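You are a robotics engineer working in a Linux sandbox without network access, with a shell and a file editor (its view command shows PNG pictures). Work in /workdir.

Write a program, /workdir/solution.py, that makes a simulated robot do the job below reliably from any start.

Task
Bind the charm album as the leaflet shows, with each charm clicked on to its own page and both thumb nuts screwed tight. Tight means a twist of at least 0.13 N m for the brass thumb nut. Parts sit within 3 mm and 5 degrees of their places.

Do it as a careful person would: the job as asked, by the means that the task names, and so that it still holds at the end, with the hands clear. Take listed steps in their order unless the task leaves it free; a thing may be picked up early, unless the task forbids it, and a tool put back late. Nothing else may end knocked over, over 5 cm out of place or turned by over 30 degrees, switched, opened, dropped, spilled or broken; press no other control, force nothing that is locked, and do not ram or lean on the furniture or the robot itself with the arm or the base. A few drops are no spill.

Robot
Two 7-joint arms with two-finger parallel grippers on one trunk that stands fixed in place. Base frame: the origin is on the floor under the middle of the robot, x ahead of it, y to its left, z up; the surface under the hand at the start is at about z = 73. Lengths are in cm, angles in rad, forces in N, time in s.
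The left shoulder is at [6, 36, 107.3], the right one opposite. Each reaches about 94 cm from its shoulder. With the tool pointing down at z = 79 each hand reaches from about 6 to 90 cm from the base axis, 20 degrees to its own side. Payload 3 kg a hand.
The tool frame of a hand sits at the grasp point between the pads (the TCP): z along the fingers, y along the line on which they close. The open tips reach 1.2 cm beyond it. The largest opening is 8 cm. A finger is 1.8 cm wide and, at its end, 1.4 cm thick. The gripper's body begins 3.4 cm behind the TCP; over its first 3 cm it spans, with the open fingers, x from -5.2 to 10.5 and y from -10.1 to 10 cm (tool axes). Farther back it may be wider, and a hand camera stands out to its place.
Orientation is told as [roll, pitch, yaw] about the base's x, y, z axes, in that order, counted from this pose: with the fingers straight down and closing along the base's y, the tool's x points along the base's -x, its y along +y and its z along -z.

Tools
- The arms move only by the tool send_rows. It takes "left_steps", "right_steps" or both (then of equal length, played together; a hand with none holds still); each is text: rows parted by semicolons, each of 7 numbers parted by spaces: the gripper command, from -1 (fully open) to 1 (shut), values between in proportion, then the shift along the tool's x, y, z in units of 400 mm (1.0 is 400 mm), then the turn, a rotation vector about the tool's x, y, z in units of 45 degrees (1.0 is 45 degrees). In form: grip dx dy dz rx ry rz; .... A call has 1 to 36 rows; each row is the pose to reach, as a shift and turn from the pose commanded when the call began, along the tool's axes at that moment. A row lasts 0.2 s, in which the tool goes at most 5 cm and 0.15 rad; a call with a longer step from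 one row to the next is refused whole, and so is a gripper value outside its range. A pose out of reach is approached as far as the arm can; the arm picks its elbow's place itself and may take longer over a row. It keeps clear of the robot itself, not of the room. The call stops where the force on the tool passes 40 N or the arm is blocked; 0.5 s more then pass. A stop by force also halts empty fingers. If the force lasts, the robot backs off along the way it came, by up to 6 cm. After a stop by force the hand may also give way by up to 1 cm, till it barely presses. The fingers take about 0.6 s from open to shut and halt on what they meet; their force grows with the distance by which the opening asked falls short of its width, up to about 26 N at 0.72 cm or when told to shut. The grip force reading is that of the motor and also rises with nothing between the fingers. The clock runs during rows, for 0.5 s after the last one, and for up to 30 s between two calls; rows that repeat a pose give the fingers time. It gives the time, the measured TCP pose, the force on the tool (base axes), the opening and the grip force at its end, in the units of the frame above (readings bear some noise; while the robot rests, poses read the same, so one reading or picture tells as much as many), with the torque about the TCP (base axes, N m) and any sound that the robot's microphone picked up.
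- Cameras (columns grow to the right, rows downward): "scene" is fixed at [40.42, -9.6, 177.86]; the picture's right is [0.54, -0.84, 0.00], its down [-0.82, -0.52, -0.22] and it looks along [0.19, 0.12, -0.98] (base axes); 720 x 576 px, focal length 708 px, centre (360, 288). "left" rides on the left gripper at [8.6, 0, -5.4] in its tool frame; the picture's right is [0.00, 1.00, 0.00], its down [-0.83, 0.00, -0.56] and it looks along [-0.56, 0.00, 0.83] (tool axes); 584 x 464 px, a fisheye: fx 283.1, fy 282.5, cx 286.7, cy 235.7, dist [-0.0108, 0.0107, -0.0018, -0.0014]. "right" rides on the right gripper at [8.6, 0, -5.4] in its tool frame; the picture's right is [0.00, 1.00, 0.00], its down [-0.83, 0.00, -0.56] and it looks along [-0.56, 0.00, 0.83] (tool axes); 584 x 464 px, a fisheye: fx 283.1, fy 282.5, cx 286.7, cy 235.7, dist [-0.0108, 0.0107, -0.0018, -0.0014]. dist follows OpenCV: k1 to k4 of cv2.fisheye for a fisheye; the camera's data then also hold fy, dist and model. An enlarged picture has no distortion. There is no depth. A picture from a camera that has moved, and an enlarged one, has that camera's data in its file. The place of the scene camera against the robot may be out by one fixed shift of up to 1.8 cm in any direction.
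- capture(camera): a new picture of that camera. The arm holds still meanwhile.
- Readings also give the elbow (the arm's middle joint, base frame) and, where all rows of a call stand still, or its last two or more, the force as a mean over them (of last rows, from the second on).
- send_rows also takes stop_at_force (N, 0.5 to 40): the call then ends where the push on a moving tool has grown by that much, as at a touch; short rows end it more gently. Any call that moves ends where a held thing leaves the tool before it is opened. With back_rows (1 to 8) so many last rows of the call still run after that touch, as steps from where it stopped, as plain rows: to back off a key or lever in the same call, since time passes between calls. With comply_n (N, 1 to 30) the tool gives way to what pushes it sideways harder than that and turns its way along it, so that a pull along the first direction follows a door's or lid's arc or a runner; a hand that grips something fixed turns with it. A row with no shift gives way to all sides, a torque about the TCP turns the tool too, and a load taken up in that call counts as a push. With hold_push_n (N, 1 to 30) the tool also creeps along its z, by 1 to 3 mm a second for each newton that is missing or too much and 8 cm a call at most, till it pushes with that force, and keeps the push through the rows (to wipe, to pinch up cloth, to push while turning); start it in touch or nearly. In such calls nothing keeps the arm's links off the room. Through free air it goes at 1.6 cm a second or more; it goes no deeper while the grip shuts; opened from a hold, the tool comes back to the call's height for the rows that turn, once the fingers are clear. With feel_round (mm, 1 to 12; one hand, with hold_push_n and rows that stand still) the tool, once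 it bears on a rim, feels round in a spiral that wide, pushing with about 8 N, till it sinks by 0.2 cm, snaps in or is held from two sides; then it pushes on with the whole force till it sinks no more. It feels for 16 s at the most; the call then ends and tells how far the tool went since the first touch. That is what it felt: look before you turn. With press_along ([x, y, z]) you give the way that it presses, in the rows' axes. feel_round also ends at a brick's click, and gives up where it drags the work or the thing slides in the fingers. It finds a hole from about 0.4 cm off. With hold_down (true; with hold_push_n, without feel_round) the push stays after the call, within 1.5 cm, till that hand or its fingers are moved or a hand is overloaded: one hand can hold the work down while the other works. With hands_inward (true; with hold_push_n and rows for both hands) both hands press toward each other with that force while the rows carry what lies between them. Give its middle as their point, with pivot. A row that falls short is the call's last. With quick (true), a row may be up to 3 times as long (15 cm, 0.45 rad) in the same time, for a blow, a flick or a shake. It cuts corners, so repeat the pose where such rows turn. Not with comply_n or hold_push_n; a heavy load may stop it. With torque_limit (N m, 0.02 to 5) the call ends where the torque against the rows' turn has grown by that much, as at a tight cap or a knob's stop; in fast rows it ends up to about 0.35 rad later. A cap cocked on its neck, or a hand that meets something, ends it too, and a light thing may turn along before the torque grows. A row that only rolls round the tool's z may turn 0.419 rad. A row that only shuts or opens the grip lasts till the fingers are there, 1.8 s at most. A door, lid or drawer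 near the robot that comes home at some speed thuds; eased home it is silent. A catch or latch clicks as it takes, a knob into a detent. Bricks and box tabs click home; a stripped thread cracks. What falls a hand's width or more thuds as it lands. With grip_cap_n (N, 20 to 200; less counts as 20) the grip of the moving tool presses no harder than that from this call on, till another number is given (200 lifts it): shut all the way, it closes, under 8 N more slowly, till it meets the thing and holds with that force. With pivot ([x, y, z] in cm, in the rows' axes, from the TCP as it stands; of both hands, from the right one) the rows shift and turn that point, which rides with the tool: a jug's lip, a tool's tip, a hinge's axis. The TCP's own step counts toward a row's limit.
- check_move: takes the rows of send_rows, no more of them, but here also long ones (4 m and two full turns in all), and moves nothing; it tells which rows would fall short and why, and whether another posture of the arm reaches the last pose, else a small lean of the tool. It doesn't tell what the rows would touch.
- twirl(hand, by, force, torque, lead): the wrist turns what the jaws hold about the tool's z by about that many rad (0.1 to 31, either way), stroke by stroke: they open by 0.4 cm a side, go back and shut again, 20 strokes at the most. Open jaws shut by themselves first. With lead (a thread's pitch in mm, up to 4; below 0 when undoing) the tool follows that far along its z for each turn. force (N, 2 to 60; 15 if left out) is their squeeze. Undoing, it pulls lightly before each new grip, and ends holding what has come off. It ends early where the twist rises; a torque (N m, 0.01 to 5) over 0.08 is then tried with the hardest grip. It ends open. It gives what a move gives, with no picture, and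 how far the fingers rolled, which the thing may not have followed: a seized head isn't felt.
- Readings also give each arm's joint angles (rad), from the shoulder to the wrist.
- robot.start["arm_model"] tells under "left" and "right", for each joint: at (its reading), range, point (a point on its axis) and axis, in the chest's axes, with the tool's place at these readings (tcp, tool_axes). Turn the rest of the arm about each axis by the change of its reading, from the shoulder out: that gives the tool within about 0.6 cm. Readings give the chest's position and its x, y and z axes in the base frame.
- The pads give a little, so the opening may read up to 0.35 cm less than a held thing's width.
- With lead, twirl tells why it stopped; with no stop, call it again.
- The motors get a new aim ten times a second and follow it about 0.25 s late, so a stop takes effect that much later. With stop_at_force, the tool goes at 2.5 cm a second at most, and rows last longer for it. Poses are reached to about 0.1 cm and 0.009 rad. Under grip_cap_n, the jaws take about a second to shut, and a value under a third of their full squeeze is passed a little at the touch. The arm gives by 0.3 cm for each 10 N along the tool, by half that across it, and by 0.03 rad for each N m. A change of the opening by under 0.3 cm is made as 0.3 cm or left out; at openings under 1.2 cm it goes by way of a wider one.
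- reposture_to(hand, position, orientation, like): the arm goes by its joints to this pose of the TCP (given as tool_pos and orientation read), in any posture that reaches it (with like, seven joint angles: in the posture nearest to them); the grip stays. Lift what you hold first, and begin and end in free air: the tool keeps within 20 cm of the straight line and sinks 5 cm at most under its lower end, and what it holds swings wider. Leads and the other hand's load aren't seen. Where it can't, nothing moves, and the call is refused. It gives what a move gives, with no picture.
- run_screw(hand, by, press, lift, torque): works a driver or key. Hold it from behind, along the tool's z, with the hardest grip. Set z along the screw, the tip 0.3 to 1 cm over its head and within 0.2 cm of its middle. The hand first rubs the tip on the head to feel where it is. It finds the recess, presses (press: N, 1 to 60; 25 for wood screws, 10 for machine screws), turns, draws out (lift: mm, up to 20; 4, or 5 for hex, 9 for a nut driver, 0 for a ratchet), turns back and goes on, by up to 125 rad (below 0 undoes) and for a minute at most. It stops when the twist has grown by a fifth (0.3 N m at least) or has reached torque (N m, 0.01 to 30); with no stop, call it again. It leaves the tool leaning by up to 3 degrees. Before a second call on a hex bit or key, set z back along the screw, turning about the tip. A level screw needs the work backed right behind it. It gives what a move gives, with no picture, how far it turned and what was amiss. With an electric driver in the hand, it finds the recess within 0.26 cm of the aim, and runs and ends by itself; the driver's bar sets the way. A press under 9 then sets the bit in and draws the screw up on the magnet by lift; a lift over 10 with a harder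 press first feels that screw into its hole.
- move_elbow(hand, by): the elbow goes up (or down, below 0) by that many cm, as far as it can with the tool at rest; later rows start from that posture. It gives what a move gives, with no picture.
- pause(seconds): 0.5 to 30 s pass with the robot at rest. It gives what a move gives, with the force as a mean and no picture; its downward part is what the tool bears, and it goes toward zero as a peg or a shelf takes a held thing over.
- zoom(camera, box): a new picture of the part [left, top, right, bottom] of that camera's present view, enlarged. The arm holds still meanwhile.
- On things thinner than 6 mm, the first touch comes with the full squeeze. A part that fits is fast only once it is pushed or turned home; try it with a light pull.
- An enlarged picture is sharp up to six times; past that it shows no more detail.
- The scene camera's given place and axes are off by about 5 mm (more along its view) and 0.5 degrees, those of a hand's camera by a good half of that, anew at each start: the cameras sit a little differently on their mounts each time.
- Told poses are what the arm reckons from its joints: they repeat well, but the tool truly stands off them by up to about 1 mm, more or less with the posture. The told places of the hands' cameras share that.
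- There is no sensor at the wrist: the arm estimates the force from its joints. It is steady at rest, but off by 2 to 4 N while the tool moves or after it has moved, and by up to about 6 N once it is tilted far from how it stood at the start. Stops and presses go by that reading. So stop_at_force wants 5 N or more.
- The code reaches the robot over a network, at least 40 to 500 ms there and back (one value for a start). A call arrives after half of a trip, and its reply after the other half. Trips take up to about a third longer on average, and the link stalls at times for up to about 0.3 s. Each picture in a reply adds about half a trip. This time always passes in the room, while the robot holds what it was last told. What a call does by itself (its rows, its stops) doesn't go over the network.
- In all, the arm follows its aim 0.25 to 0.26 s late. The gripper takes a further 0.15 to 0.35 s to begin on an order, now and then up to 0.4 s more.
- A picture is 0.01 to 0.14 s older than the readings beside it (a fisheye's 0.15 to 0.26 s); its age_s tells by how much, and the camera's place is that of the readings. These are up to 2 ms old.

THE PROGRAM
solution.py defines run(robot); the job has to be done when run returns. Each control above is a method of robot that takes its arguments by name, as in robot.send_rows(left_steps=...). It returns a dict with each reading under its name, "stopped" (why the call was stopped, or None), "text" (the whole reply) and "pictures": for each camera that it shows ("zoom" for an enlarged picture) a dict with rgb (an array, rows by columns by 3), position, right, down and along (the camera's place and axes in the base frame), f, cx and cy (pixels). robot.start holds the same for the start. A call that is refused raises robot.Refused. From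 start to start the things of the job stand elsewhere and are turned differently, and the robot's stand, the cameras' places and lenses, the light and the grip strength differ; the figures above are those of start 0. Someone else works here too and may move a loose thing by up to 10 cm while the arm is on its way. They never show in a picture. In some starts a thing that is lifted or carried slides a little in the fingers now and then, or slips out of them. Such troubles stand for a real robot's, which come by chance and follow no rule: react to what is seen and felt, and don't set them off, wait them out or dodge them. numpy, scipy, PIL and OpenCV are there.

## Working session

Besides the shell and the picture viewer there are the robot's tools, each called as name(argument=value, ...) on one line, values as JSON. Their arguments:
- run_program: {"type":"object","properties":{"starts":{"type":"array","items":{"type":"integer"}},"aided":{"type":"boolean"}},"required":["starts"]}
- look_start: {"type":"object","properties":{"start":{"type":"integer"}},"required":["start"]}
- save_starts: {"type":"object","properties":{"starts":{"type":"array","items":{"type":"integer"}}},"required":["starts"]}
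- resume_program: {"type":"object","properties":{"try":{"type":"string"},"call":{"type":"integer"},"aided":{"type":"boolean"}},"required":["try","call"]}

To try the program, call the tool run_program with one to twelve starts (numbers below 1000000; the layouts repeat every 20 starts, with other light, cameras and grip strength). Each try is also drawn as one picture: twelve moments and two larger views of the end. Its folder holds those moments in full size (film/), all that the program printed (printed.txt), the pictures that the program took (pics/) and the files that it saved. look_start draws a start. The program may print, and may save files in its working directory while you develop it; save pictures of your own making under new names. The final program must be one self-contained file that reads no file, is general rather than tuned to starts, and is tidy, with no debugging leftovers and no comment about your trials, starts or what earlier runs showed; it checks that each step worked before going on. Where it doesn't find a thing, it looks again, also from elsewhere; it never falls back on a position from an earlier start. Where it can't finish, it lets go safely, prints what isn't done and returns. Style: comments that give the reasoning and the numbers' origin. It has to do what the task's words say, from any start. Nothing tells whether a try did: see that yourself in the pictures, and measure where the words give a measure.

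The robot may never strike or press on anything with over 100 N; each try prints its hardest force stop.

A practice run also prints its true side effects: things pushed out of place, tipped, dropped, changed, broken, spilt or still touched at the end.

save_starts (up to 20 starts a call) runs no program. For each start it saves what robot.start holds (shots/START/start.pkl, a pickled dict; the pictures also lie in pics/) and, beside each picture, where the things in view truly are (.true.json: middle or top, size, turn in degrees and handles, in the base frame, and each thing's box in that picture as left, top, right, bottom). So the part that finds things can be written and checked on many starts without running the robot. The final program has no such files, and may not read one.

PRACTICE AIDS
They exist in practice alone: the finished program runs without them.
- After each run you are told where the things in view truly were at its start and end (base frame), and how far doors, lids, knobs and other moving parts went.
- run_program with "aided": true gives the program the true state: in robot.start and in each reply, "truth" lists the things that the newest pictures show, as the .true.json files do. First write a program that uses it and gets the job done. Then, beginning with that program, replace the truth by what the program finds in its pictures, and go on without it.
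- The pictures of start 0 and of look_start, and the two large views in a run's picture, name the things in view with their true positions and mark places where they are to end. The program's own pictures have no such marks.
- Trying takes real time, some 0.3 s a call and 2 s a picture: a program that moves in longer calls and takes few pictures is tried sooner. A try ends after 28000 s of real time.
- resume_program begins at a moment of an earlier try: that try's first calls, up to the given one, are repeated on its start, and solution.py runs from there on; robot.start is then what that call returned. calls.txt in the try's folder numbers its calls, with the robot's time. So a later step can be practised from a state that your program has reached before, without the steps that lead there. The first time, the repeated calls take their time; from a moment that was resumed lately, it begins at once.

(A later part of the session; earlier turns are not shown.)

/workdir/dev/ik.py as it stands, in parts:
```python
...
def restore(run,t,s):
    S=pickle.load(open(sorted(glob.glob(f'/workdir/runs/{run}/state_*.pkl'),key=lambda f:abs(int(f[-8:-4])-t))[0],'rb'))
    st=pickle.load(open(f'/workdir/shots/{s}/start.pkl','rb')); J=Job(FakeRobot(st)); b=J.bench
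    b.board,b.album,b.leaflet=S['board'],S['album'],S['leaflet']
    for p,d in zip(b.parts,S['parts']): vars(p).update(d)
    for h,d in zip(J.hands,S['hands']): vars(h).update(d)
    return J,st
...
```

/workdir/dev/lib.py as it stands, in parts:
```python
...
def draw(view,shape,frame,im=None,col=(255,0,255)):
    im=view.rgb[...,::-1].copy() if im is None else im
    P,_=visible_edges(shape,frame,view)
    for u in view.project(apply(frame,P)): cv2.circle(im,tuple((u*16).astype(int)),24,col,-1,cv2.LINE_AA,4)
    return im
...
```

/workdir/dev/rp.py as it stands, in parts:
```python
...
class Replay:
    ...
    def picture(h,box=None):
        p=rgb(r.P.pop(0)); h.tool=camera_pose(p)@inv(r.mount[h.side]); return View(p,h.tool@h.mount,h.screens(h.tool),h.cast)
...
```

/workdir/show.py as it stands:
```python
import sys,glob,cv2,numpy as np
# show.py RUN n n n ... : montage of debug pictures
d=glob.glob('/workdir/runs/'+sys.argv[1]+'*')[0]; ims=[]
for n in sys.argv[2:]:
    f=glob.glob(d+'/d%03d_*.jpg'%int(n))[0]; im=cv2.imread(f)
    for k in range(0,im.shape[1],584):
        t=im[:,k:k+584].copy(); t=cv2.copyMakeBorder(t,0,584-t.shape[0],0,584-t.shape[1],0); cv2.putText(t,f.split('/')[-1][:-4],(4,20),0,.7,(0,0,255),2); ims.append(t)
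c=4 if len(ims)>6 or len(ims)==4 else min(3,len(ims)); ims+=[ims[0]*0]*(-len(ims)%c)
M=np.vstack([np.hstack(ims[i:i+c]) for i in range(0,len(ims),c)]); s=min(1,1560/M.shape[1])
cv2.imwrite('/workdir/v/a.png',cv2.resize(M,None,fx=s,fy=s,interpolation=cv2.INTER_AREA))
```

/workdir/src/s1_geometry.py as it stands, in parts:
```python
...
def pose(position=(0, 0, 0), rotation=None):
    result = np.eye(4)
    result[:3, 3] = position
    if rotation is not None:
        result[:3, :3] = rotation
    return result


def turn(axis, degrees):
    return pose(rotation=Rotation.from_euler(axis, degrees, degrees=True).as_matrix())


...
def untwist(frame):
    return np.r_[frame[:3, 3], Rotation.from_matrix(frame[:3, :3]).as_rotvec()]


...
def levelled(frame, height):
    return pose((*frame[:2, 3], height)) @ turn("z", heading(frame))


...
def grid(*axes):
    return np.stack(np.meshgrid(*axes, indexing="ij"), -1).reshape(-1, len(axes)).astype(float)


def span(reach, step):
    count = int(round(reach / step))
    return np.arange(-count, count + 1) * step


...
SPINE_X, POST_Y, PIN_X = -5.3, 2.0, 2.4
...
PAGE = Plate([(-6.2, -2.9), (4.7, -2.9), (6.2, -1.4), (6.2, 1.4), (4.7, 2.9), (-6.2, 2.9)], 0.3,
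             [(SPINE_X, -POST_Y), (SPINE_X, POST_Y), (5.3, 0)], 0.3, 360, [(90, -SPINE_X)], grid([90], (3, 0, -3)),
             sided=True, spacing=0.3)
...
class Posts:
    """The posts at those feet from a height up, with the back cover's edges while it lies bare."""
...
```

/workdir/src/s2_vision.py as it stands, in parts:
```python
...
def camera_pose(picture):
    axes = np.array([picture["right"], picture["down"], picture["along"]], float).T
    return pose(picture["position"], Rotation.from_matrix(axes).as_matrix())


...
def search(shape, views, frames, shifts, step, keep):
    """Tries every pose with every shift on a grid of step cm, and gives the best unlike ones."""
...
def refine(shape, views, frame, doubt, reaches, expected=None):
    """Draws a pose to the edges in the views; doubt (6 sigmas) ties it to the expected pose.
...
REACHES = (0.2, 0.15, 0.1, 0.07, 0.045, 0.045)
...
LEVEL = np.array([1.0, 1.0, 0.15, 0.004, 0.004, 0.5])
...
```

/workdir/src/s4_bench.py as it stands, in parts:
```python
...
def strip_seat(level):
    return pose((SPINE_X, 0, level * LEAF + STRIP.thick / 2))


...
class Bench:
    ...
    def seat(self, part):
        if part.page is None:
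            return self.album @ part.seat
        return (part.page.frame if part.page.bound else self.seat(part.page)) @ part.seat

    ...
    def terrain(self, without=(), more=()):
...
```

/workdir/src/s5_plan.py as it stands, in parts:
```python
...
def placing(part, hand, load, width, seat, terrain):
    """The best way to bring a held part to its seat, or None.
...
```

run_program(starts=[313])

```text
start 313: the program ran to its end; ended at 697 s after 429 calls; force stops 0; side effects: none; picture: runs/021_start313/film.png
truly, at the start (base frame, cm): spine strip middle [75.2, 14.4, 74.2], turned -20.0 degrees; blue tag page middle [69.0, -38.0, 75.5], turned -90.0 degrees; spine strip middle [46.5, -13.0, 74.5], turned 111.0 degrees; yellow tag page middle [59.5, 2.0, 75.5], turned -90.0 degrees; spine strip middle [52.9, 21.0, 74.5], turned 103.0 degrees; green tag page middle [50.0, -38.0, 75.5], turned -90.0 degrees; spine strip middle [70.7, -14.2, 74.5], turned 101.0 degrees; pink tag page middle [69.0, 2.0, 75.5], turned -90.0 degrees; spine strip middle [43.1, -18.6, 74.4], turned 55.0 degrees; black album cover middle [59.5, -38.0, 75.5], turned -90.0 degrees; gold ring charm middle [59.5, -7.5, 74.5], turned -60.0 degrees; purple flower charm middle [67.8, -47.6, 74.5], turned -108.0 degrees; white hexagon charm middle [42.4, 14.4, 74.1], turned -88.0 degrees; teal sun charm middle [53.0, -10.8, 74.5], turned 88.0 degrees; red cog charm middle [51.3, -22.1, 74.5], turned 54.0 degrees; brass thumb nut middle [41.3, -5.6, 73.5], turned -90.0 degrees
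truly, at the end (base frame, cm): spine strip middle [61.0, -12.6, 78.3], turned -90.0 degrees; blue tag page middle [61.1, -17.9, 75.9], turned -90.0 degrees; spine strip middle [61.1, -12.7, 77.2], turned 90.0 degrees; yellow tag page middle [61.1, -17.9, 77.0], turned -89.0 degrees; spine strip middle [61.1, -12.6, 76.2], turned 90.0 degrees; green tag page middle [61.2, -17.9, 78.1], turned -89.0 degrees; spine strip middle [61.0, -12.6, 75.1], turned 90.0 degrees; pink tag page middle [61.1, -18.0, 79.2], turned -90.0 degrees; spine strip middle [61.0, -12.6, 79.4], turned 90.0 degrees; black album cover middle [61.1, -17.9, 80.4], turned -90.0 degrees; gold ring charm middle [61.1, -20.3, 76.2], turned -53.0 degrees; purple flower charm middle [61.2, -20.3, 77.2], turned -87.0 degrees; white hexagon charm middle [61.2, -20.3, 78.3], turned -90.0 degrees; teal sun charm middle [61.1, -20.4, 79.4], turned 89.0 degrees; red cog charm middle [51.6, -20.0, 74.5], turned -21.0 degrees; brass thumb nut middle [41.3, -5.6, 73.5], turned -90.0 degrees
ack page 0.95 [5.32 0.08 0.51] [-0.   -0.   -0.01 -0.01  0.    0.04] 5.74
 583      peck [0. 0.] [-0.02  0.01] 0.71 1.15 0.65 [-1.4 -0.9  3.4]
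 583 d100 held black page 0.87 [5.32 0.08 0.5 ] [ 0.    0.    0.   -0.07  0.05  0.  ] 5.74
 587 d101 seated black page 0.91 [-0.01 -0.01  0.25 -1.75  1.57 -0.12]
 590 d102 sight red cog 0.91 [-0.05 -0.1   0.01]
 590      grasp red cog right 10.4 2.8 0.7 [ 45.33 -16.67] 0.02 [-0.    0.    0.95] [0. 0. 0.]
 595 d103 held red cog 0.85 [-0.01  0.    0.97] [ 0.01  0.   -0.02 -0.04 -0.46 -1.05] 2.49
 595      lay down red cog [ 2.  -9.5 -0.2] 0.46
Trying again: the red cog has to be taken anew to go on the album.
 608 d104 sight red cog 0.88 [ 0.06 -0.02  0.01]
 608      grasp red cog right 10.4 2.78 0.7 [ 43.72 -20.54] 0.02 [-0.    0.    0.95] [0. 0. 0.]
 612 d105 held red cog 0.83 [ 0.09 -0.    0.97] [-0.07 -0.04 -0.02  1.25 -0.49  2.81] 2.46
 612      lay down red cog [ 2.  -9.5 -0.2] 1.3
Trying again: the red cog has to be taken anew to go on the album.
 624 d106 sight red cog 0.89 [-0.08 -0.    0.01]
 624      grasp red cog right 10.4 2.78 0.7 [ 33.28 -31.07] 0.02 [-0.    0.    0.95] [0. 0. 0.]
 629 d107 held red cog 0.83 [0.01 0.   0.98] [-0.01 -0.   -0.03  0.17 -0.52  0.45] 2.46
 629      lay down red cog [ 2.  -9.5 -0.2] 0.54
Trying again: the red cog has to be taken anew to go on the album.
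 642 d108 sight red cog 0.88 [ 0.02 -0.01  0.01]
 642      grasp red cog right 10.4 2.79 0.7 [ 45.33 -18.96] 0.02 [0.   0.   0.95] [0. 0. 0.]
 647 d109 held red cog 0.78 [0.08 0.   1.01] [-0.06 -0.06 -0.06  0.16 -0.37 -0.86] 2.53
 647      lay down red cog [ 2.  -9.5 -0.2] 0.4
Trying again: the red cog has to be taken anew to go on the album.
 659 d110 sight red cog 0.88 [ 0.03 -0.01  0.01]
 659      grasp red cog right 10.4 2.8 0.7 [ 44.6  -19.69] 0.02 [0.   0.   0.95] [0. 0. 0.]
 664 d111 held red cog 0.83 [0.04 0.   1.01] [-0.02 -0.03 -0.06 -0.   -0.41 -0.1 ] 2.43
 664      lay down red cog [ 2.  -9.5 -0.2] 0.41
Trying again: the red cog has to be taken anew to go on the album.
 677 d112 sight red cog 0.88 [ 0.09 -0.02  0.01]
 677      grasp red cog right 10.4 2.76 0.7 [ 45.26 -19.  ] 0.02 [ 0.   -0.    0.95] [0. 0. 0.]
 682 d113 held red cog 0.85 [0.01 0.   0.96] [-0.   -0.01 -0.01  0.17 -0.19 -0.1 ] 2.53
 682      lay down red cog [ 2.  -9.5 -0.2] 0.25
Trying again: the red cog has to be taken anew to go on the album.
Giving up: the red cog has to be taken anew to go on the album.
Not done: thumb nut, thumb nut, red cog.
```

```bash
cd /workdir; cut -c1-170 runs/021_start313/printed.txt | head -190; cat /tmp/fuzz1.txt
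```

```text
  18      calibrated left 1.0 1.0 [59.45  2.08 75.18] [ 0.09  0.28  0.18  0.   -0.   -0.  ]
  36      calibrated right 1.0 0.99 [ 50.03 -38.06  75.21] [ 0.05 -0.07 -0.96 -0.01  0.   -0.  ]
  36      board [ 61.1  -17.96  74.75] -89.74 True
  36      found gold ring 1.25 [-10.53  -1.51  -0.2 ] 0.0 1.0 True
  36      found thumb nut 1.23 [-12.44 -19.67  -1.15] 0.0 1.0 True
  36      found thumb nut 1.18 [-13.64 -10.12  -0.05] 0.0 1.0 True
  36      found purple flower 1.27 [29.66  6.72 -0.2 ] 0.0 1.0 True
  36      found white hexagon 1.1 [-32.42 -18.68  -0.78] 85.11 0.09 False
  36      found teal sun 1.21 [-7.24 -8.   -0.2 ] 0.0 1.0 True
  36      found red cog 1.25 [ 4.03 -9.73 -0.2 ] 0.0 1.0 True
  36      found spine strip 1.25 [-39.01  -8.07  -0.2 ] 0.0 1.0 True
  36      found spine strip 1.2 [-3.84  9.69 -0.2 ] 0.0 1.0 True
  36      found spine strip 1.18 [ -5.05 -14.5   -0.2 ] 0.0 1.0 True
  36      found spine strip 1.17 [  0.53 -17.95  -0.27] 19.73 0.94 False
  36      found spine strip 1.02 [-32.58  14.83  -0.8 ] 53.08 0.6 False
  51 d001 inspected spine strip 0.97 0.94 20.82
  62 d002 inspected white hexagon 0.93 0.45 89.79
  68 d003 inspected spine strip 1.0 0.71 28.69
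  68      leaf 0
  79 d004 sight spine strip 1.0 [ 0.   -0.19  0.02]
  79      grasp spine strip right 6.0 5.8 0.7 [100.83  37.45] 10.05 [0.   0.   1.05] [0. 0. 0.]
  85 d005 held spine strip 1.0 [-0.04  0.    1.07] [ 0.04  0.   -0.01 -0.2  -0.25 -0.02] 5.75
  89 d006 seat 0.93 [ 0.06 -0.    0.01  0.16  0.06 -0.4 ]
  91 d007 held spine strip 0.97 [-0.04  0.    1.07] [ 0.   -0.   -0.   -0.06  0.03 -0.09] 5.75
  96      peck [0. 0.] [-0.01 -0.09] 1.85 6.35 1.84 [-1.9 -1.4  0.7]
  96 d008 held spine strip 0.88 [-0.04 -0.    1.07] [ 0.   -0.    0.    0.08 -0.11  0.15] 5.75
 101 d009 seated spine strip 0.81 [0.07 0.02 0.   0.02 0.19 0.22]
 104 d010 sight blue page 0.93 [-0.15 -0.14  0.01]
 104      grasp blue page right 3.69 5.8 0.7 [89.86 41.94] 0.03 [5.3  0.   0.55] [0. 0. 0.]
 109 d011 held blue page 0.97 [ 5.28 -0.    0.55] [-0.02  0.   -0.   -0.33  0.3   0.08] 5.72
 114 d012 seat 0.71 [-0.11 -0.12 -0.1   0.01  0.05 -0.33]
 117 d013 held blue page 0.99 [ 5.28 -0.    0.56] [-0.   -0.   -0.   -0.    0.02  0.01] 5.72
 119      peck [0. 0.] [0.02 0.04] 5.66 5.55 1.84 [-0.9 -1.4  3.5]
 121      peck [0.15 0.  ] [-0.04 -0.04] 4.71 5.55 1.84 [-1.4 -1.3  2.8]
 125      rock 0.2 [ 0.09 -0.    0.2 ] 4.71 None [-5.3 -2.3  5.4]
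 126      rocked 4.72
 131      rock 0.3 [ 0.03 -0.    0.29] 4.66 None [-3.8 -2.8  8.4]
 132      rocked 4.4
 137      rock 0.3 [-0.06 -0.   -0.08] 3.82 None [-1.7 -2.5  0.8]
 139      rocked 1.84
 139 d014 held blue page 0.91 [5.28 0.01 0.35] [-0.   -0.01  0.21 -3.56 -0.21 -0.04] 5.7
 143 d015 seated blue page 0.88 [0.04 0.13 0.13 0.22 0.2  0.16]
 146 d016 sight gold ring 1.0 [-0.  -0.1 -0. ]
 146      grasp gold ring right 2.4 2.4 0.7 [74.97  1.98] 0.02 [0.   0.   0.95] [0. 0. 0.]
 151 d017 held gold ring 1.0 [-0.1  -0.    0.97] [ 0.03  0.09 -0.02  0.71 -0.56  0.  ] 2.12
 156 d018 seat 0.81 [-0.02 -0.02  0.    0.44  0.16 -0.02]
 158 d019 held gold ring 1.0 [-0.12 -0.    0.98] [ 0.    0.02 -0.01  0.13 -0.07 -0.  ] 2.12
 161      peck [0. 0.] [0.02 0.03] 0.05 0.65 -0.4 [-1.  -1.4  2.9]
 161 d020 held gold ring 1.0 [-0.12 -0.    0.99] [ 0.   -0.   -0.    0.02 -0.06  0.  ] 2.12
 164      push 19 stopped in row 9 (right hand): the force on the tool changed by as much as was asked; the commanded pose now lies on the row's line, as far along as the
 167      push 27 stopped in row 11 (right hand): the force on the tool changed by as much as was asked; the commanded pose now lies on the row's line, as far along as th
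Trying again: the gold ring doesn't click.
 173 d021 seat 0.88 [ 0.07  0.01  0.04  0.28  0.12 -0.94]
 175 d022 held gold ring 1.0 [-0.16  0.    0.84] [0.01 0.04 0.15 0.75 0.08 0.01] 2.08
 175      lay down gold ring [-2.  -8.  -0.2] 0.34
Trying again: the gold ring has to be taken anew to go on the album.
 187 d023 sight gold ring 1.0 [-0.   -0.16 -0.  ]
 187      grasp gold ring right 2.4 2.4 0.7 [75.01  7.17] 0.02 [0.   0.   0.95] [0. 0. 0.]
 192 d024 held gold ring 1.0 [-0.07  0.    1.02] [ 0.03  0.06 -0.07  0.01 -0.39 -0.03] 2.13
 196 d025 seat 0.91 [ 0.02 -0.01  0.03 -0.02  0.05  0.02]
 198 d026 held gold ring 1.0 [-0.1  -0.    1.05] [ 0.02  0.03 -0.03  0.14 -0.12 -0.01] 2.13
 201      peck [0. 0.] [ 0.05 -0.  ] 0.01 0.65 -0.4 [-1.7 -1.3  3. ]
 201 d027 held gold ring 1.0 [-0.1  -0.    1.05] [-0.   -0.   -0.    0.02 -0.01 -0.  ] 2.13
 204      push 19 stopped in row 8 (right hand): the force on the tool changed by as much as was asked; the commanded pose now lies on the row's line, as far along as the
 207 d028 seated gold ring 1.0 [ 0.06  0.09 -0.03  0.05  0.31 -0.01]
 207      leaf 1
 216 d029 sight spine strip 1.0 [ 0.02  0.1  -0.01]
 216      grasp spine strip left 3.91 5.8 0.7 [-77.16 -14.53] 0.02 [-0.   0.   0.9] [0. 0. 0.]
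 221 d030 held spine strip 1.0 [0.   0.   0.91] [ 0.   -0.   -0.01 -0.11  0.04  0.54] 5.75
 226 d031 seat 0.97 [0.01 0.11 0.01 0.06 0.1  0.4 ]
 229 d032 held spine strip 1.0 [0.   0.   0.91] [-0.    0.   -0.   -0.14 -0.01  0.17] 5.75
 234      peck [0. 0.] [0.01 0.03] 0.87 5.25 0.9 [ 0.4 -1.5  0.6]
 234 d033 held spine strip 0.86 [ 0.01 -0.    0.91] [ 0.    0.    0.    0.02  0.16 -0.02] 5.75
 238 d034 seated spine strip 0.67 [-0.01  0.03 -0.01  0.04 -0.44 -1.06]
 241 d035 sight yellow page 0.98 [ 0.01  0.03 -0.02]
 241      grasp yellow page left 2.25 5.8 0.7 [-89.85 -16.68] 0.19 [-5.3   0.    0.55] [0. 0. 0.]
 246 d036 held yellow page 0.96 [-5.36 -0.06  0.58] [ 0.06 -0.06 -0.03 -0.04  0.03 -0.62] 5.75
 251 d037 seat 0.91 [-0.01 -0.   -0.    0.05  0.08 -0.02]
 254 d038 held yellow page 0.98 [-5.36 -0.06  0.58] [ 0.    0.   -0.   -0.   -0.01  0.02] 5.75
 259      peck [0. 0.] [0.01 0.01] 0.71 4.45 0.68 [ 0.2 -1.1  1.8]
 259 d039 held yellow page 0.75 [-5.37 -0.06  0.58] [ 0.01  0.   -0.   -0.03 -0.05 -0.01] 5.75
 263 d040 seated yellow page 0.91 [-0.01 -0.06  0.    0.07  0.25  0.06]
 272 d041 sight purple flower 0.72 [-0.13 -0.1   0.03]
 272      grasp purple flower right 2.4 2.6 0.7 [42.29  8.01] 0.03 [ 0.   -0.    0.95] [0. 0. 0.]
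 277 d042 held purple flower 0.76 [-0.   -0.    0.96] [ 0.    0.   -0.01  0.27 -0.85  0.59] 2.3
 283 d043 seat 0.88 [ 0.11  0.07 -0.02  0.22  0.08 -0.36]
 286 d044 held purple flower 0.77 [-0.01  0.    0.97] [ 0.01  0.01 -0.01 -0.03 -0.2  -0.13] 2.3
 289      peck [0. 0.] [0.06 0.03] 0.12 0.65 -0.4 [-0.1 -1.3  2.5]
 289 d045 held purple flower 0.8 [-0.    0.    0.97] [-0.01 -0.01 -0.01  0.26 -0.58  0.78] 2.3
 292      push 19 stopped in row 8 (right hand): the force on the tool changed by as much as was asked; the commanded pose now lies on the row's line, as far along as the
 295 d046 seated purple flower 0.95 [0.04 0.1  0.12 0.24 0.31 2.51]
 295      leaf 2
 305 d047 sight spine strip 1.0 [-0.04  0.05  0.01]
 305      grasp spine strip left 2.73 5.8 0.7 [-69.19  26.17] 0.01 [0.  0.  0.9] [0. 0. 0.]
 311 d048 held spine strip 1.0 [0.03 0.   0.94] [ 0.03 -0.   -0.04  0.06 -0.   -0.09] 5.74
 315 d049 seat 0.97 [-0.01  0.   -0.01  0.08  0.08  0.02]
 318 d050 held spine strip 0.99 [0.03 0.   0.95] [-0.   -0.   -0.   -0.31 -0.02  0.39] 5.74
 323      peck [0. 0.] [ 0.   -0.04] 0.07 4.15 0.05 [ 0.2 -3.3  0.8]
 323 d051 held spine strip 0.83 [ 0.03 -0.    0.94] [ 0.    0.    0.    0.08 -0.07 -0.08] 5.74
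 327 d052 seated spine strip 0.88 [ 0.03 -0.02  0.02 -0.01 -0.22 -0.18]
 336 d053 sight green page 1.0 [-0.16 -0.01  0.01]
 336      grasp green page right 1.81 5.8 0.7 [89.81 40.57] 0.03 [5.3  0.   0.55] [0. 0. 0.]
 341 d054 held green page 0.99 [ 5.3  -0.01  0.56] [ 0.    0.01 -0.01 -0.14  0.03  0.16] 5.73
 347 d055 seat 0.95 [ 0.1  -0.   -0.05  0.05  0.02 -0.04]
 349 d056 held green page 0.99 [ 5.3  -0.01  0.56] [-0.   -0.   -0.    0.    0.03 -0.02] 5.73
 353      peck [0. 0.] [0.05 0.01] 0.62 3.35 0.62 [-1.7  0.   2. ]
 353 d057 held green page 0.91 [ 5.3  -0.01  0.56] [ 0.    0.    0.   -0.07  0.02 -0.  ] 5.73
 357 d058 seated green page 0.91 [0.01 0.06 0.05 0.25 0.27 0.03]
 366 d059 sight white hexagon 0.9 [-0.03  0.   -0.01]
 366      grasp white hexagon left 18.03 2.7 0.7 [ 2.69 78.71] 29.34 [ 0.   -0.    0.95] [0. 0. 0.]
 371 d060 held white hexagon 0.96 [-0.11 -0.    0.88] [-0.1   0.06 -0.06  0.09 -0.5  -1.79] 2.43
 371      lay down white hexagon [-20.   -8.   -0.2] 19.81
Trying again: the white hexagon has to be taken anew to go on the album.
 387 d061 inspected white hexagon 1.0 0.96 0.0
 394      unwound left [-0.4   0.24 -0.05  2.2   0.03  0.71 -0.46]
 399 d062 sight white hexagon 0.0 [ 0. -0.  0.]
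 404 d063 inspected white hexagon 0.0 0.0 0
 416 d064 seek white hexagon
 416      found white hexagon 1.19 [-21.47 -14.78  -0.2 ] 0.0 1.0 True
 421 d065 inspected white hexagon 0.75 0.88 0.0
 432 d066 sight white hexagon 1.0 [ 0.1  -0.07  0.01]
 432      grasp white hexagon right 2.4 2.34 0.7 [110.85  21.56] 0.03 [-0.    0.    0.95] [0. 0. 0.]
 437 d067 held white hexagon 0.88 [-0.05  0.    1.  ] [-0.03  0.04 -0.05  0.75  0.13 -0.24] 2.12
 443 d068 seat 0.98 [-0.02  0.01 -0.03  0.4   0.34 -0.06]
 446 d069 held white hexagon 0.92 [-0.1  -0.    1.04] [-0.02  0.05 -0.04  0.17  0.06  0.07] 2.12
 449      peck [0. 0.] [0.15 0.01] 0.06 0.65 -0.4 [-1.5 -1.7  2.3]
 449 d070 held white hexagon 0.9 [-0.12 -0.    1.05] [-0.01  0.01 -0.01  0.09  0.04  0.05] 2.12
 452      push 19 stopped in row 8 (right hand): the force on the tool changed by as much as was asked; the commanded pose now lies on the row's line, as far along as the
 456 d071 seated white hexagon 1.0 [ 0.05  0.16  0.01 -0.17  0.28 -0.18]
 456      leaf 3
 464 d072 sight spine strip 0.94 [ 0.02 -0.01 -0.  ]
 464      grasp spine strip left 5.94 5.8 0.7 [-16.19  46.04] 13.0 [0. 0. 1.] [0. 0. 0.]
 469 d073 held spine strip 1.0 [-0.02 -0.    1.01] [ 0.03 -0.   -0.01 -0.29 -0.06 -0.05] 5.75
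 475 d074 seat 0.96 [-0.12 -0.   -0.04  0.01  0.01  0.05]
 477 d075 held spine strip 0.99 [-0.03 -0.01  1.02] [ 0.01 -0.   -0.    0.09 -0.11  0.26] 5.75
 481      peck [0. 0.] [-0.02 -0.03] 0.16 3.05 0.15 [ 2.6 -2.9  1.6]
 481 d076 held spine strip 0.87 [-0.02 -0.    1.01] [-0.02  0.    0.01 -0.16 -0.07 -0.5 ] 5.75
 486 d077 seated spine strip 0.79 [ 0.01 -0.01  0.   -0.08 -0.02 -0.58]
 489 d078 sight pink page 0.97 [ 0.02  0.04 -0.04]
 489      grasp pink page left 1.44 5.8 0.7 [-89.8  -20.38] 0.14 [-5.3   0.    0.55] [0. 0. 0.]
 494 d079 held pink page 0.97 [-5.28  0.01  0.53] [-0.02  0.01  0.02  0.02  0.28  0.07] 5.74
 499 d080 seat 0.97 [-0.01  0.01  0.    0.03  0.04 -0.13]
 501 d081 held pink page 0.99 [-5.28  0.01  0.53] [-0.    0.   -0.    0.    0.04  0.01] 5.74
 505      peck [0. 0.] [-0.04  0.02] 0.66 2.25 0.56 [-0.1 -2.1  0.3]
 505 d082 held pink page 0.86 [-5.28  0.01  0.53] [ 0.    0.    0.   -0.02 -0.04  0.01] 5.74
 509 d083 seated pink page 0.94 [ 0.01 -0.04 -0.06  0.03  0.61  0.08]
 520 d084 sight teal sun 0.82 [ 0.01 -0.06 -0.01]
 520      grasp teal sun right 2.41 2.8 0.7 [117.96  44.82] 0.01 [0.   0.   0.95] [0. 0. 0.]
 525 d085 held teal sun 0.89 [-0.03  0.    1.02] [-0.01  0.02 -0.07  0.2  -0.05 -0.22] 2.46
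 530 d086 seat 0.85 [ 0.12  0.06 -0.06  0.13  0.48 -0.38]
 532 d087 held teal sun 0.86 [-0.05  0.    1.04] [-0.01  0.02 -0.02  0.02  0.01 -0.09] 2.46
 535      peck [0. 0.] [0.07 0.04] 0.06 0.65 -0.4 [-2.5  0.7  1.5]
 535 d088 held teal sun 0.86 [-0.05  0.    1.04] [-0.    0.   -0.    0.21  0.15 -0.11] 2.46
 538      push 19 stopped in row 9 (right hand): the force on the tool changed by as much as was asked; the commanded pose now lies on the row's line, as far along as the
 541 d089 seated teal sun 0.97 [ 0.01  0.08 -0.03 -0.1   0.18 -0.91]
 541      leaf 4
 544 d090 sight spine strip 1.0 [ 0.05 -0.06  0.  ]
 544      grasp spine strip right 8.25 1.8 0.7 [144.44  74.32] 12.31 [0.2 0.  0.8] [0. 0. 0.]
 549 d091 held spine strip 1.0 [0.18 0.01 0.8 ] [ 0.01 -0.02  0.01  0.26 -0.1   0.33] 1.72
 554 d092 seat 0.92 [ 0.11  0.06  0.03  0.    0.01 -0.09]
 556 d093 held spine strip 1.0 [0.18 0.   0.81] [-0.   -0.   -0.01  0.01 -0.03 -0.1 ] 1.72
 559      peck [0. 0.] [-0.03  0.01] 0.2 1.95 0.16 [-1.6 -0.8  2.5]
 559 d094 held spine strip 0.89 [0.18 0.   0.81] [-0.    0.    0.    0.06 -0.   -0.06] 1.72
 563 d095 seated spine strip 0.89 [-0.01 -0.05 -0.03  0.23  0.16  0.28]
 567 d096 sight black page 0.99 [-0.14 -0.07  0.11]
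 567      grasp black page right 1.3 5.8 0.7 [89.89 41.42] 0.06 [5.3  0.   0.55] [0. 0. 0.]
 572 d097 held black page 0.95 [5.32 0.08 0.5 ] [ 0.02 -0.08  0.05  0.38  0.   -0.68] 5.74
 578 d098 seat 0.84 [-0.02 -0.03 -0.02  0.03 -0.    0.07]
 581 d099 held black page 0.95 [5.32 0.08 0.51] [-0.   -0.   -0.01 -0.01  0.    0.04] 5.74
 583      peck [0. 0.] [-0.02  0.01] 0.71 1.15 0.65 [-1.4 -0.9  3.4]
 583 d100 held black page 0.87 [5.32 0.08 0.5 ] [ 0.    0.    0.   -0.07  0.05  0.  ] 5.74
 587 d101 seated black page 0.91 [-0.01 -0.01  0.25 -1.75  1.57 -0.12]
 590 d102 sight red cog 0.91 [-0.05 -0.1   0.01]
 590      grasp red cog right 10.4 2.8 0.7 [ 45.33 -16.67] 0.02 [-0.    0.    0.95] [0. 0. 0.]
 595 d103 held red cog 0.85 [-0.01  0.    0.97] [ 0.01  0.   -0.02 -0.04 -0.46 -1.05] 2.49
 595      lay down red cog [ 2.  -9.5 -0.2] 0.46
Trying again: the red cog has to be taken anew to go on the album.
 608 d104 sight red cog 0.88 [ 0.06 -0.02  0.01]
 608      grasp red cog right 10.4 2.78 0.7 [ 43.72 -20.54] 0.02 [-0.    0.    0.95] [0. 0. 0.]
 612 d105 held red cog 0.83 [ 0.09 -0.    0.97] [-0.07 -0.04 -0.02  1.25 -0.49  2.81] 2.46
 612      lay down red cog [ 2.  -9.5 -0.2] 1.3
Trying again: the red cog has to be taken anew to go on the album.
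 624 d106 sight red cog 0.89 [-0.08 -0.    0.01]
 624      grasp red cog right 10.4 2.78 0.7 [ 33.28 -31.07] 0.02 [-0.    0.    0.95] [0. 0. 0.]
 629 d107 held red cog 0.83 [0.01 0.   0.98] [-0.01 -0.   -0.03  0.17 -0.52  0.45] 2.46
 629      lay down red cog [ 2.  -9.5 -0.2] 0.54
Trying again: the red cog has to be taken anew to go on the album.
 642 d108 sight red cog 0.88 [ 0.02 -0.01  0.01]
 642      grasp red cog right 10.4 2.79 0.7 [ 45.33 -18.96] 0.02 [0.   0.   0.95] [0. 0. 0.]
 647 d109 held red cog 0.78 [0.08 0.   1.01] [-0.06 -0.06 -0.06  0.16 -0.37 -0.86] 2.53
      MOCK 27 teleport red cog
      MOCK 68 slide spine strip
      MOCK 69 slide spine strip
      MOCK 69 slide spine strip
      MOCK 185 slide yellow page
      MOCK 388 slip teal sun [-9.4  3.1 -0.2]
Trying again: the teal sun is not in the left hand as it should be.
      MOCK 431 slide teal sun
      MOCK 680 broke off
Trying again: the right arm refused twirl: broke off.
      MOCK 691 broke off
Trying again: the right arm refused twirl: broke off.
      MOCK 699 broke off
Trying again: the right arm refused twirl: broke off.
      MOCK 843 broke off
Trying again: the right arm refused twirl: broke off.
      MOCK 888 broke off
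Trying again: the right arm refused twirl: broke off.
The album is bound and both nuts are tight.
== start 0 seed 1 robot time 944 calls 262 cpu 63 unbound [] ['teleport', 'slide', 'slide', 'slide', 'slide', 'slip', 'slide', 'broke off', 'broke off', 'broke off', 'broke off', 'broke off']
      MOCK 50 teleport green page
      MOCK 183 slide spine strip
      MOCK 279 slip spine strip [-29.1 -12.9  -0.2]
Trying again: the spine strip is not in the left hand as it should be.
      MOCK 313 slip spine strip [-2.8 -6.1 -0.2]
Trying again: the spine strip is not in the left hand as it should be.
      MOCK 624 slide thumb nut
Trying again: the thumb nut has to be taken anew to go on the album.
      MOCK 661 broke off
Trying again: the right arm refused twirl: broke off.
      MOCK 671 broke off
Trying again: the right arm refused twirl: broke off.
      MOCK 790 broke off
Trying again: the right arm refused twirl: broke off.
      MOCK 903 broke off
Trying again: the left arm refused twirl: broke off.
The album is bound and both nuts are tight.
== start 5 seed 1 robot time 1033 calls 289 cpu 73 unbound [] ['teleport', 'slide', 'slip', 'slip', 'slide', 'broke off', 'broke off', 'broke off', 'broke off']
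      MOCK 27 teleport red cog
      MOCK 77 slip spine strip [-4.  -5.5 -0.2]
Trying again: the spine strip is not in the right hand as it should be.
      MOCK 112 slip spine strip [-9.7  1.7 -0.2]
Trying again: the spine strip is not in the left hand as it should be.
Trying again: the spine strip isn't down on the album.
Trying again: the teal sun has to be taken anew to go on the album.
      MOCK 666 broke off
Trying again: the right arm refused twirl: broke off.
      MOCK 676 broke off
Trying again: the right arm refused twirl: broke off.
The album is bound and both nuts are tight.
== start 11 seed 1 robot time 1020 calls 282 cpu 67 unbound [] ['teleport', 'slip', 'slip', 'broke off', 'broke off']
      MOCK 27 teleport thumb nut
      MOCK 65 slip spine strip [-8.2 -5.5 -0.2]
Trying again: the spine strip is not in the left hand as it should be.
      MOCK 174 slide gold ring
      MOCK 269 HIT hand None [20.4 -5.8  1.7] 7
Trying again: the fingers met something beside the purple flower.
      MOCK 297 slide purple flower
      MOCK 482 slip teal sun [ 9.2 -1.2 -0.2]
Trying again: the teal sun is not in the left hand as it should be.
      MOCK 530 handover [ 0.   -0.06  0.96] -1.0
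      MOCK 838 slide thumb nut
Trying again: the thumb nut has to be taken anew to go on the album.
      MOCK 870 slide thumb nut
Trying again: the thumb nut has to be taken anew to go on the album.
The album is bound and both nuts are tight.
== start 16 seed 1 robot time 1059 calls 293 cpu 76 unbound [] ['teleport', 'slip', 'slide', 'HIT', 'slide', 'slip', 'handover', 'slide', 'slide']
      MOCK 27 teleport red cog
      MOCK 302 slide white hexagon
      MOCK 486 slip red cog [0.5 0.8 5.9]
Trying again: the red cog is not in the right hand as it should be.
      MOCK 725 broke off
Trying again: the right arm refused twirl: broke off.
      MOCK 733 broke off
Trying again: the right arm refused twirl: broke off.
The album is bound and both nuts are tight.
== start 0 seed 2 robot time 898 calls 243 cpu 77 unbound [] ['teleport', 'slide', 'slip', 'broke off', 'broke off']
      MOCK 50 teleport green page
      MOCK 314 slide green page
      MOCK 461 slip spine strip [-1.9  0.3  4.8]
Trying again: the spine strip is not in the left hand as it should be.
      MOCK 781 broke off
Trying again: the left arm refused twirl: broke off.
The album is bound and both nuts are tight.
== start 5 seed 2 robot time 949 calls 253 cpu 94 unbound [] ['teleport', 'slide', 'slip', 'broke off']
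      MOCK 27 teleport red cog
      MOCK 78 slide spine strip
      MOCK 315 slide white hexagon
      MOCK 398 slide teal sun
      MOCK 399 slip teal sun [-12.  -14.5  -0.2]
Trying again: the teal sun is not in the left hand as it should be.
      MOCK 433 slip teal sun [-3.7 -1.1  4.8]
Trying again: the teal sun is not in the right hand as it should be.
      MOCK 715 broke off
Trying again: the right arm refused twirl: broke off.
The album is bound and both nuts are tight.
== start 11 seed 2 robot time 954 calls 257 cpu 75 unbound [] ['teleport', 'slide', 'slide', 'slide', 'slip', 'slip', 'broke off']
      MOCK 27 teleport thumb nut
      MOCK 127 slide gold ring
      MOCK 533 slide thumb nut
      MOCK 544 broke off
Trying again: the right arm refused twirl: broke off.
The album is bound and both nuts are tight.
== start 16 seed 2 robot time 894 calls 229 cpu 67 unbound [] ['teleport', 'slide', 'slide', 'broke off']
      MOCK 27 teleport red cog
      MOCK 102 slip blue page [-6.5 -7.1 -0.5]
Trying again: the blue page is not in the right hand as it should be.
      MOCK 158 slip gold ring [-12.   -3.9  -0.2]
Trying again: the gold ring is not in the right hand as it should be.
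      MOCK 213 handover [ 0.   -0.03  0.98] -1.0
Trying again: the black page has to be taken anew to go on the album.
      MOCK 601 slide red cog
      MOCK 814 broke off
Trying again: the right arm refused twirl: broke off.
The album is bound and both nuts are tight.
== start 0 seed 3 robot time 980 calls 268 cpu 73 unbound [] ['teleport', 'slip', 'slip', 'handover', 'slide', 'broke off']
      MOCK 50 teleport green page
      MOCK 162 slide gold ring
      MOCK 438 slide pink page
      MOCK 524 slide black page
      MOCK 709 broke off
Trying again: the right arm refused twirl: broke off.
      MOCK 824 broke off
Trying again: the left arm refused twirl: broke off.
      MOCK 870 broke off
Trying again: the left arm refused twirl: broke off.
The album is bound and both nuts are tight.
== start 5 seed 3 robot time 961 calls 254 cpu 73 unbound [] ['teleport', 'slide', 'slide', 'slide', 'broke off', 'broke off', 'broke off']
      MOCK 27 teleport red cog
      MOCK 78 slide spine strip
      MOCK 111 slide blue page
      MOCK 379 slide pink page
Trying again: the teal sun has to be taken anew to go on the album.
      MOCK 730 slide thumb nut
Trying again: the thumb nut has to be taken anew to go on the album.
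The album is bound and both nuts are tight.
== start 11 seed 3 robot time 926 calls 250 cpu 62 unbound [] ['teleport', 'slide', 'slide', 'slide', 'slide']
      MOCK 27 teleport thumb nut
      MOCK 102 slide blue page
      MOCK 104 slip blue page [ -0.7 -12.4  -0.5]
Trying again: the blue page is not in the right hand as it should be.
Trying again: the blue page has to be taken anew to go on the album.
      MOCK 184 slide gold ring
      MOCK 282 HIT hand None [20.4 -5.8  1.7] 7
Trying again: the fingers met something beside the purple flower.
      MOCK 304 slide purple flower
      MOCK 489 slide teal sun
      MOCK 559 slide black page
      MOCK 564 slide black page
      MOCK 622 slide thumb nut
Trying again: the thumb nut has to be taken anew to go on the album.
      MOCK 662 slide thumb nut
The album is bound and both nuts are tight.
== start 16 seed 3 robot time 1005 calls 274 cpu 78 unbound [] ['teleport', 'slide', 'slip', 'slide', 'HIT', 'slide', 'slide', 'slide', 'slide', 'slide', 'slide']
```

```bash
cd /workdir && grep -n "push" runs/021_start313/printed.txt | sed 's/stopped in row/row/; s/(right hand).*along as the//' | cut -c1-400; python3 show.py 021_start313 12 20 21 22 101
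```

```text
50: 164      push 19 row 9  tool got [] [ 0.09  0.02 -0.15] [-1.1 -0.5  2.9]
51: 167      push 27 row 11  tool got [] [ 0.09 -0.01 -0.17] [-1.1 -2.3  6.2]
64: 204      push 19 row 8  tool got ['snap'] [ 0.09  0.02 -0.12] [-1.8 -1.5  2.9]
90: 292      push 19 row 8  tool got ['snap'] [ 0.14  0.03 -0.04] [-1.8 -2.1  2.2]
128: 452      push 19 row 8  tool got ['snap'] [ 0.19  0.07 -0.09] [-1.4 -0.4  4.6]
154: 538      push 19 row 9  tool got ['snap'] [ 0.08  0.07 -0.05] [-1.8  0.2  2.1]
```

View /workdir/v/a.png

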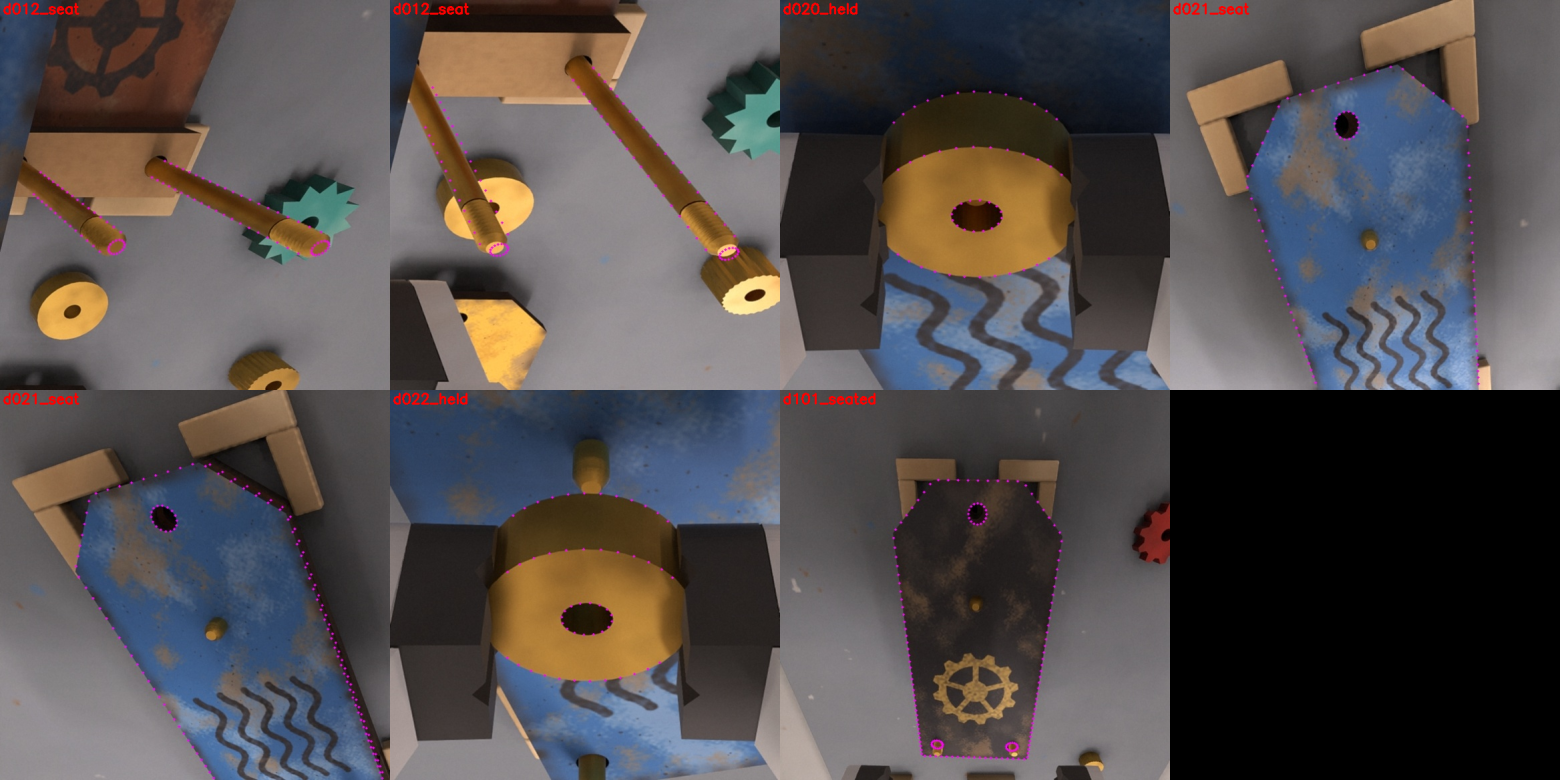

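```bash
cd /workdir/dev && python3 - <<'E'
from ik import *
J,st=restore('021_start313',541,13); b=J.bench
d=dbg('021_start313',101); pg=b.pages[4]; pg.frame=d['frame']; pg.bound=True
s=[s for s in b.strips if not s.bound][0]; s.frame=b.album@strip_seat(4); s.bound=True
c=b.charms[4]; c.frame=None; h=J.hands[1]; d=dbg('021_start313',103); load=d['load']
print(placing(c,h,load,2.8,b.seat(c),b.terrain()))
pg.frame=levelled(pg.frame,(b.album@pg.seat)[2,3]); print(placing(c,h,load,2.8,b.seat(c),b.terrain()))
d=dbg('021_start313',12); V=d['V']; sh=Posts(PAGE.holes[:2],0.8); e=dbg('021_start313',6)['frame']; e=levelled(e,74.75); spine=pose((SPINE_X,0,0))
for g in (e,d['frame'],dbg('021_start313',49)['frame']):
    f,s=refine(sh,V,g,LEVEL,REACHES); print(s,untwist(inv(e@spine)@f@spine))
    f,s=refine(sh,V,g,LEVEL,REACHES[2:]); print('  short',s,untwist(inv(e@spine)@f@spine))
frames=[e@spine@turn('z',y)@inv(spine) for y in span(3,1.5)]
for g in search(sh,V,frames,grid(span(.5,.05),span(.5,.05),span(.15,.05)),.05,6):
    f,s=refine(sh,V,g,LEVEL,REACHES); f2,s2=refine(sh,V,g,LEVEL,REACHES[2:]); print(untwist(inv(e@spine)@g@spine)[[0,1,2,5]],s,untwist(inv(e@spine)@f@spine)[[0,1,2,5]],s2,untwist(inv(e@spine)@f2@spine)[[0,1,2,5]])
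E
cd ..; grep -h "push " runs/016*/printed.txt runs/015*/printed.txt | sed 's/stopped in row/row/; s/(.* hand).*along as the//' | cut -c1-120; grep -h " seat " runs/016*/printed.txt | awk '{print $4}' | sort | tr '\n' ' '
```

```text
None
(np.float64(0.0002004275271517726), array([[ -0.702,  -0.712,   0.   ,  61.055],
       [ -0.712,   0.702,   0.   , -20.355],
       [  0.   ,   0.   ,  -1.   ,  81.6  ],
       [  0.   ,   0.   ,   0.   ,   1.   ]]), 0.0)
0.7009803921568627 [-0.107 -0.117 -0.103  0.     0.001 -0.005]
  short 0.6059113300492611 [-0.018 -0.006  0.004  0.002  0.001  0.006]
0.7142857142857143 [-0.117 -0.125 -0.177  0.002  0.001 -0.005]
  short 0.6699507389162561 [-0.114 -0.123 -0.138  0.001  0.002 -0.005]
0.696078431372549 [-0.113 -0.119 -0.106  0.001  0.002 -0.005]
  short 0.6699507389162561 [-0.056 -0.003  0.002  0.003  0.001 -0.012]
[-0.05 -0.05 -0.1  -0.  ] 0.7142857142857143 [-0.114 -0.124 -0.178 -0.005] 0.5320197044334976 [-0.076 -0.077 -0.141 -0.001]
[ 0.    -0.05  -0.15  -0.026] 0.7142857142857143 [-0.116 -0.127 -0.18  -0.005] 0.5763546798029556 [-0.067 -0.128 -0.184 -0.029]
[ 0.1   -0.05  -0.15   0.052] 0.45 [ 0.085 -0.01  -0.1    0.059] 0.445 [ 0.084 -0.011 -0.1    0.058]
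 176      push 19 row 8  tool got ['snap'] [ 0.14  0.09 -0.1 ] [-0.4 -0.2  1.3]
 309      push 19 row 10  tool got ['snap'] [ 0.08  0.06 -0.07] [-3.  -1.5  0.5]
 403      push 19 row 10  tool got ['snap'] [ 0.16 -0.17 -0.11] [0.2 1.4 2.6]
 603      push 19 row 10  tool got ['snap'] [ 0.22  0.06 -0.06] [ 0.3 -1.5  2.7]
 703      push 19 row 9  tool got ['snap'] [ 0.14  0.04 -0.01] [-1.4 -1.7  0.6]
 260      push 19 row 8  tool got ['snap'] [ 0.1  -0.04 -0.14] [-0.1  2.1  2.4]
 390      push 19 row 9  tool got ['snap'] [ 0.16 -0.04  0.04] [-1.   0.5  0.7]
 494      push 19 row 9  tool got ['snap'] [ 0.09  0.01 -0.09] [-0.2 -0.9  3.2]
 678      push 19 row 9  tool got ['snap'] [ 0.16 -0.01 -0.13] [-0.9  1.7  2.6]
 809      push 19 row 10  tool got ['snap'] [ 0.15  0.01 -0.1 ] [0.  0.4 2.5]
 197      push 19 row 9  tool got ['snap'] [ 0.1   0.09 -0.12] [ 1.3 -0.5  0.8]
 290      push 19 row 9  tool got ['snap'] [ 0.08  0.   -0.03] [-0.7 -1.1  4.5]
 385      push 19 row 10  tool got ['snap'] [ 0.16 -0.15 -0.18] [ 0.  -1.2  4. ]
 478      push 19 row 9  tool got ['snap'] [ 0.1  -0.1  -0.05] [-0.2 -0.5  1.9]
 578      push 19 row 10  tool got ['snap'] [ 0.08 -0.   -0.04] [-0.7 -0.4  4.1]
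 166      push 19 row 8  tool got ['snap'] [ 0.15  0.01 -0.09] [-0.3 -1.   1.4]
 268      push 19 row 9  tool got ['snap'] [ 0.17 -0.   -0.07] [-0.5 -1.3  3.1]
 165      push 19 row 10  tool got ['snap'] [ 0.12 -0.09 -0.16] [0. 0. 1.]
 272      push 19 row 9  tool got ['snap'] [0.14 0.07 0.  ] [-0.3  0.4  2.7]
 138      push 19 row 9  tool got ['snap'] [ 0.15  0.1  -0.09] [-0.8 -0.9  4.2]
 218      push 19 row 7  tool got ['snap'] [ 0.12 -0.02 -0.03] [-1.  -0.9  3.9]
 109      push 19 row 9  tool got ['snap'] [ 0.1   0.05 -0.14] [0.5 0.5 2.4]
 221      push 19 row 9  tool got ['snap'] [ 0.13  0.   -0.12] [0.  0.  1.5]
 123      push 19 row 9  tool got ['snap'] [ 0.08  0.14 -0.1 ] [0.8 0.  3.2]
 211      push 19 row 9  tool got ['snap'] [ 0.13  0.   -0.01] [-0.6 -0.4  0.3]
 299      push 19 row 9  tool got ['snap'] [ 0.14  0.04 -0.07] [0.4 0.4 2.6]
0.15 0.22 0.65 0.73 0.75 0.78 0.81 0.81 0.82 0.83 0.84 0.85 0.85 0.85 0.85 0.87 0.87 0.87 0.88 0.88 0.88 0.88 0.89 0.89 0.89 0.89 0.89 0.9 0.9 0.91 0.91 0.92 0.92 0.92 0.93 0.93 0.93 0.94 0.94 0.94 0.95 0.95 0.95 0.95 0.95 0.96 0.96 0.96 0.96 0.96 0.96 0.96 0.96 0.97 0.97 0.97 0.97 0.97 0.99 1.0 1.0 
```

```bash
cd /workdir/dev && python3 - <<'E'
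from ik import *
d=dbg('021_start313',12); V=d['V']; sh=Posts(PAGE.holes[:2],0.8); e=dbg('021_start313',6)['frame']; e=levelled(e,74.75); spine=pose((SPINE_X,0,0))
ims=[draw(v,sh,e) for v in V]
for v in V:
    for R in (REACHES,REACHES[2:]):
        f,s=refine(sh,[v],e,LEVEL*(1,1,.01,1,1,1),R); print(s,untwist(inv(e@spine)@f@spine),v.camera[:3,3],v.picture['age_s'],untwist(inv(camera_pose(v.picture))@v.camera))
cv2.imwrite('../v/a.png',cv2.resize(np.hstack(ims),None,fx=1.5,fy=1.5))
E
```

```text
0.9215686274509803 [-0.055 -0.02   0.001  0.001  0.    -0.012] [ 69.082 -16.754  90.157] 0.219 [ 0.045 -0.165 -1.014 -0.006  0.001 -0.004]
0.9313725490196079 [-0.054 -0.02   0.001  0.001  0.    -0.012] [ 69.082 -16.754  90.157] 0.219 [ 0.045 -0.165 -1.014 -0.006  0.001 -0.004]
1.0 [ 0.075  0.065  0.002  0.002  0.    -0.005] [ 69.092 -22.77   90.176] 0.207 [ 0.042 -0.202 -1.025 -0.007  0.001 -0.005]
1.0 [ 0.075  0.065  0.002  0.002  0.    -0.005] [ 69.092 -22.77   90.176] 0.207 [ 0.042 -0.202 -1.025 -0.007  0.001 -0.005]
```

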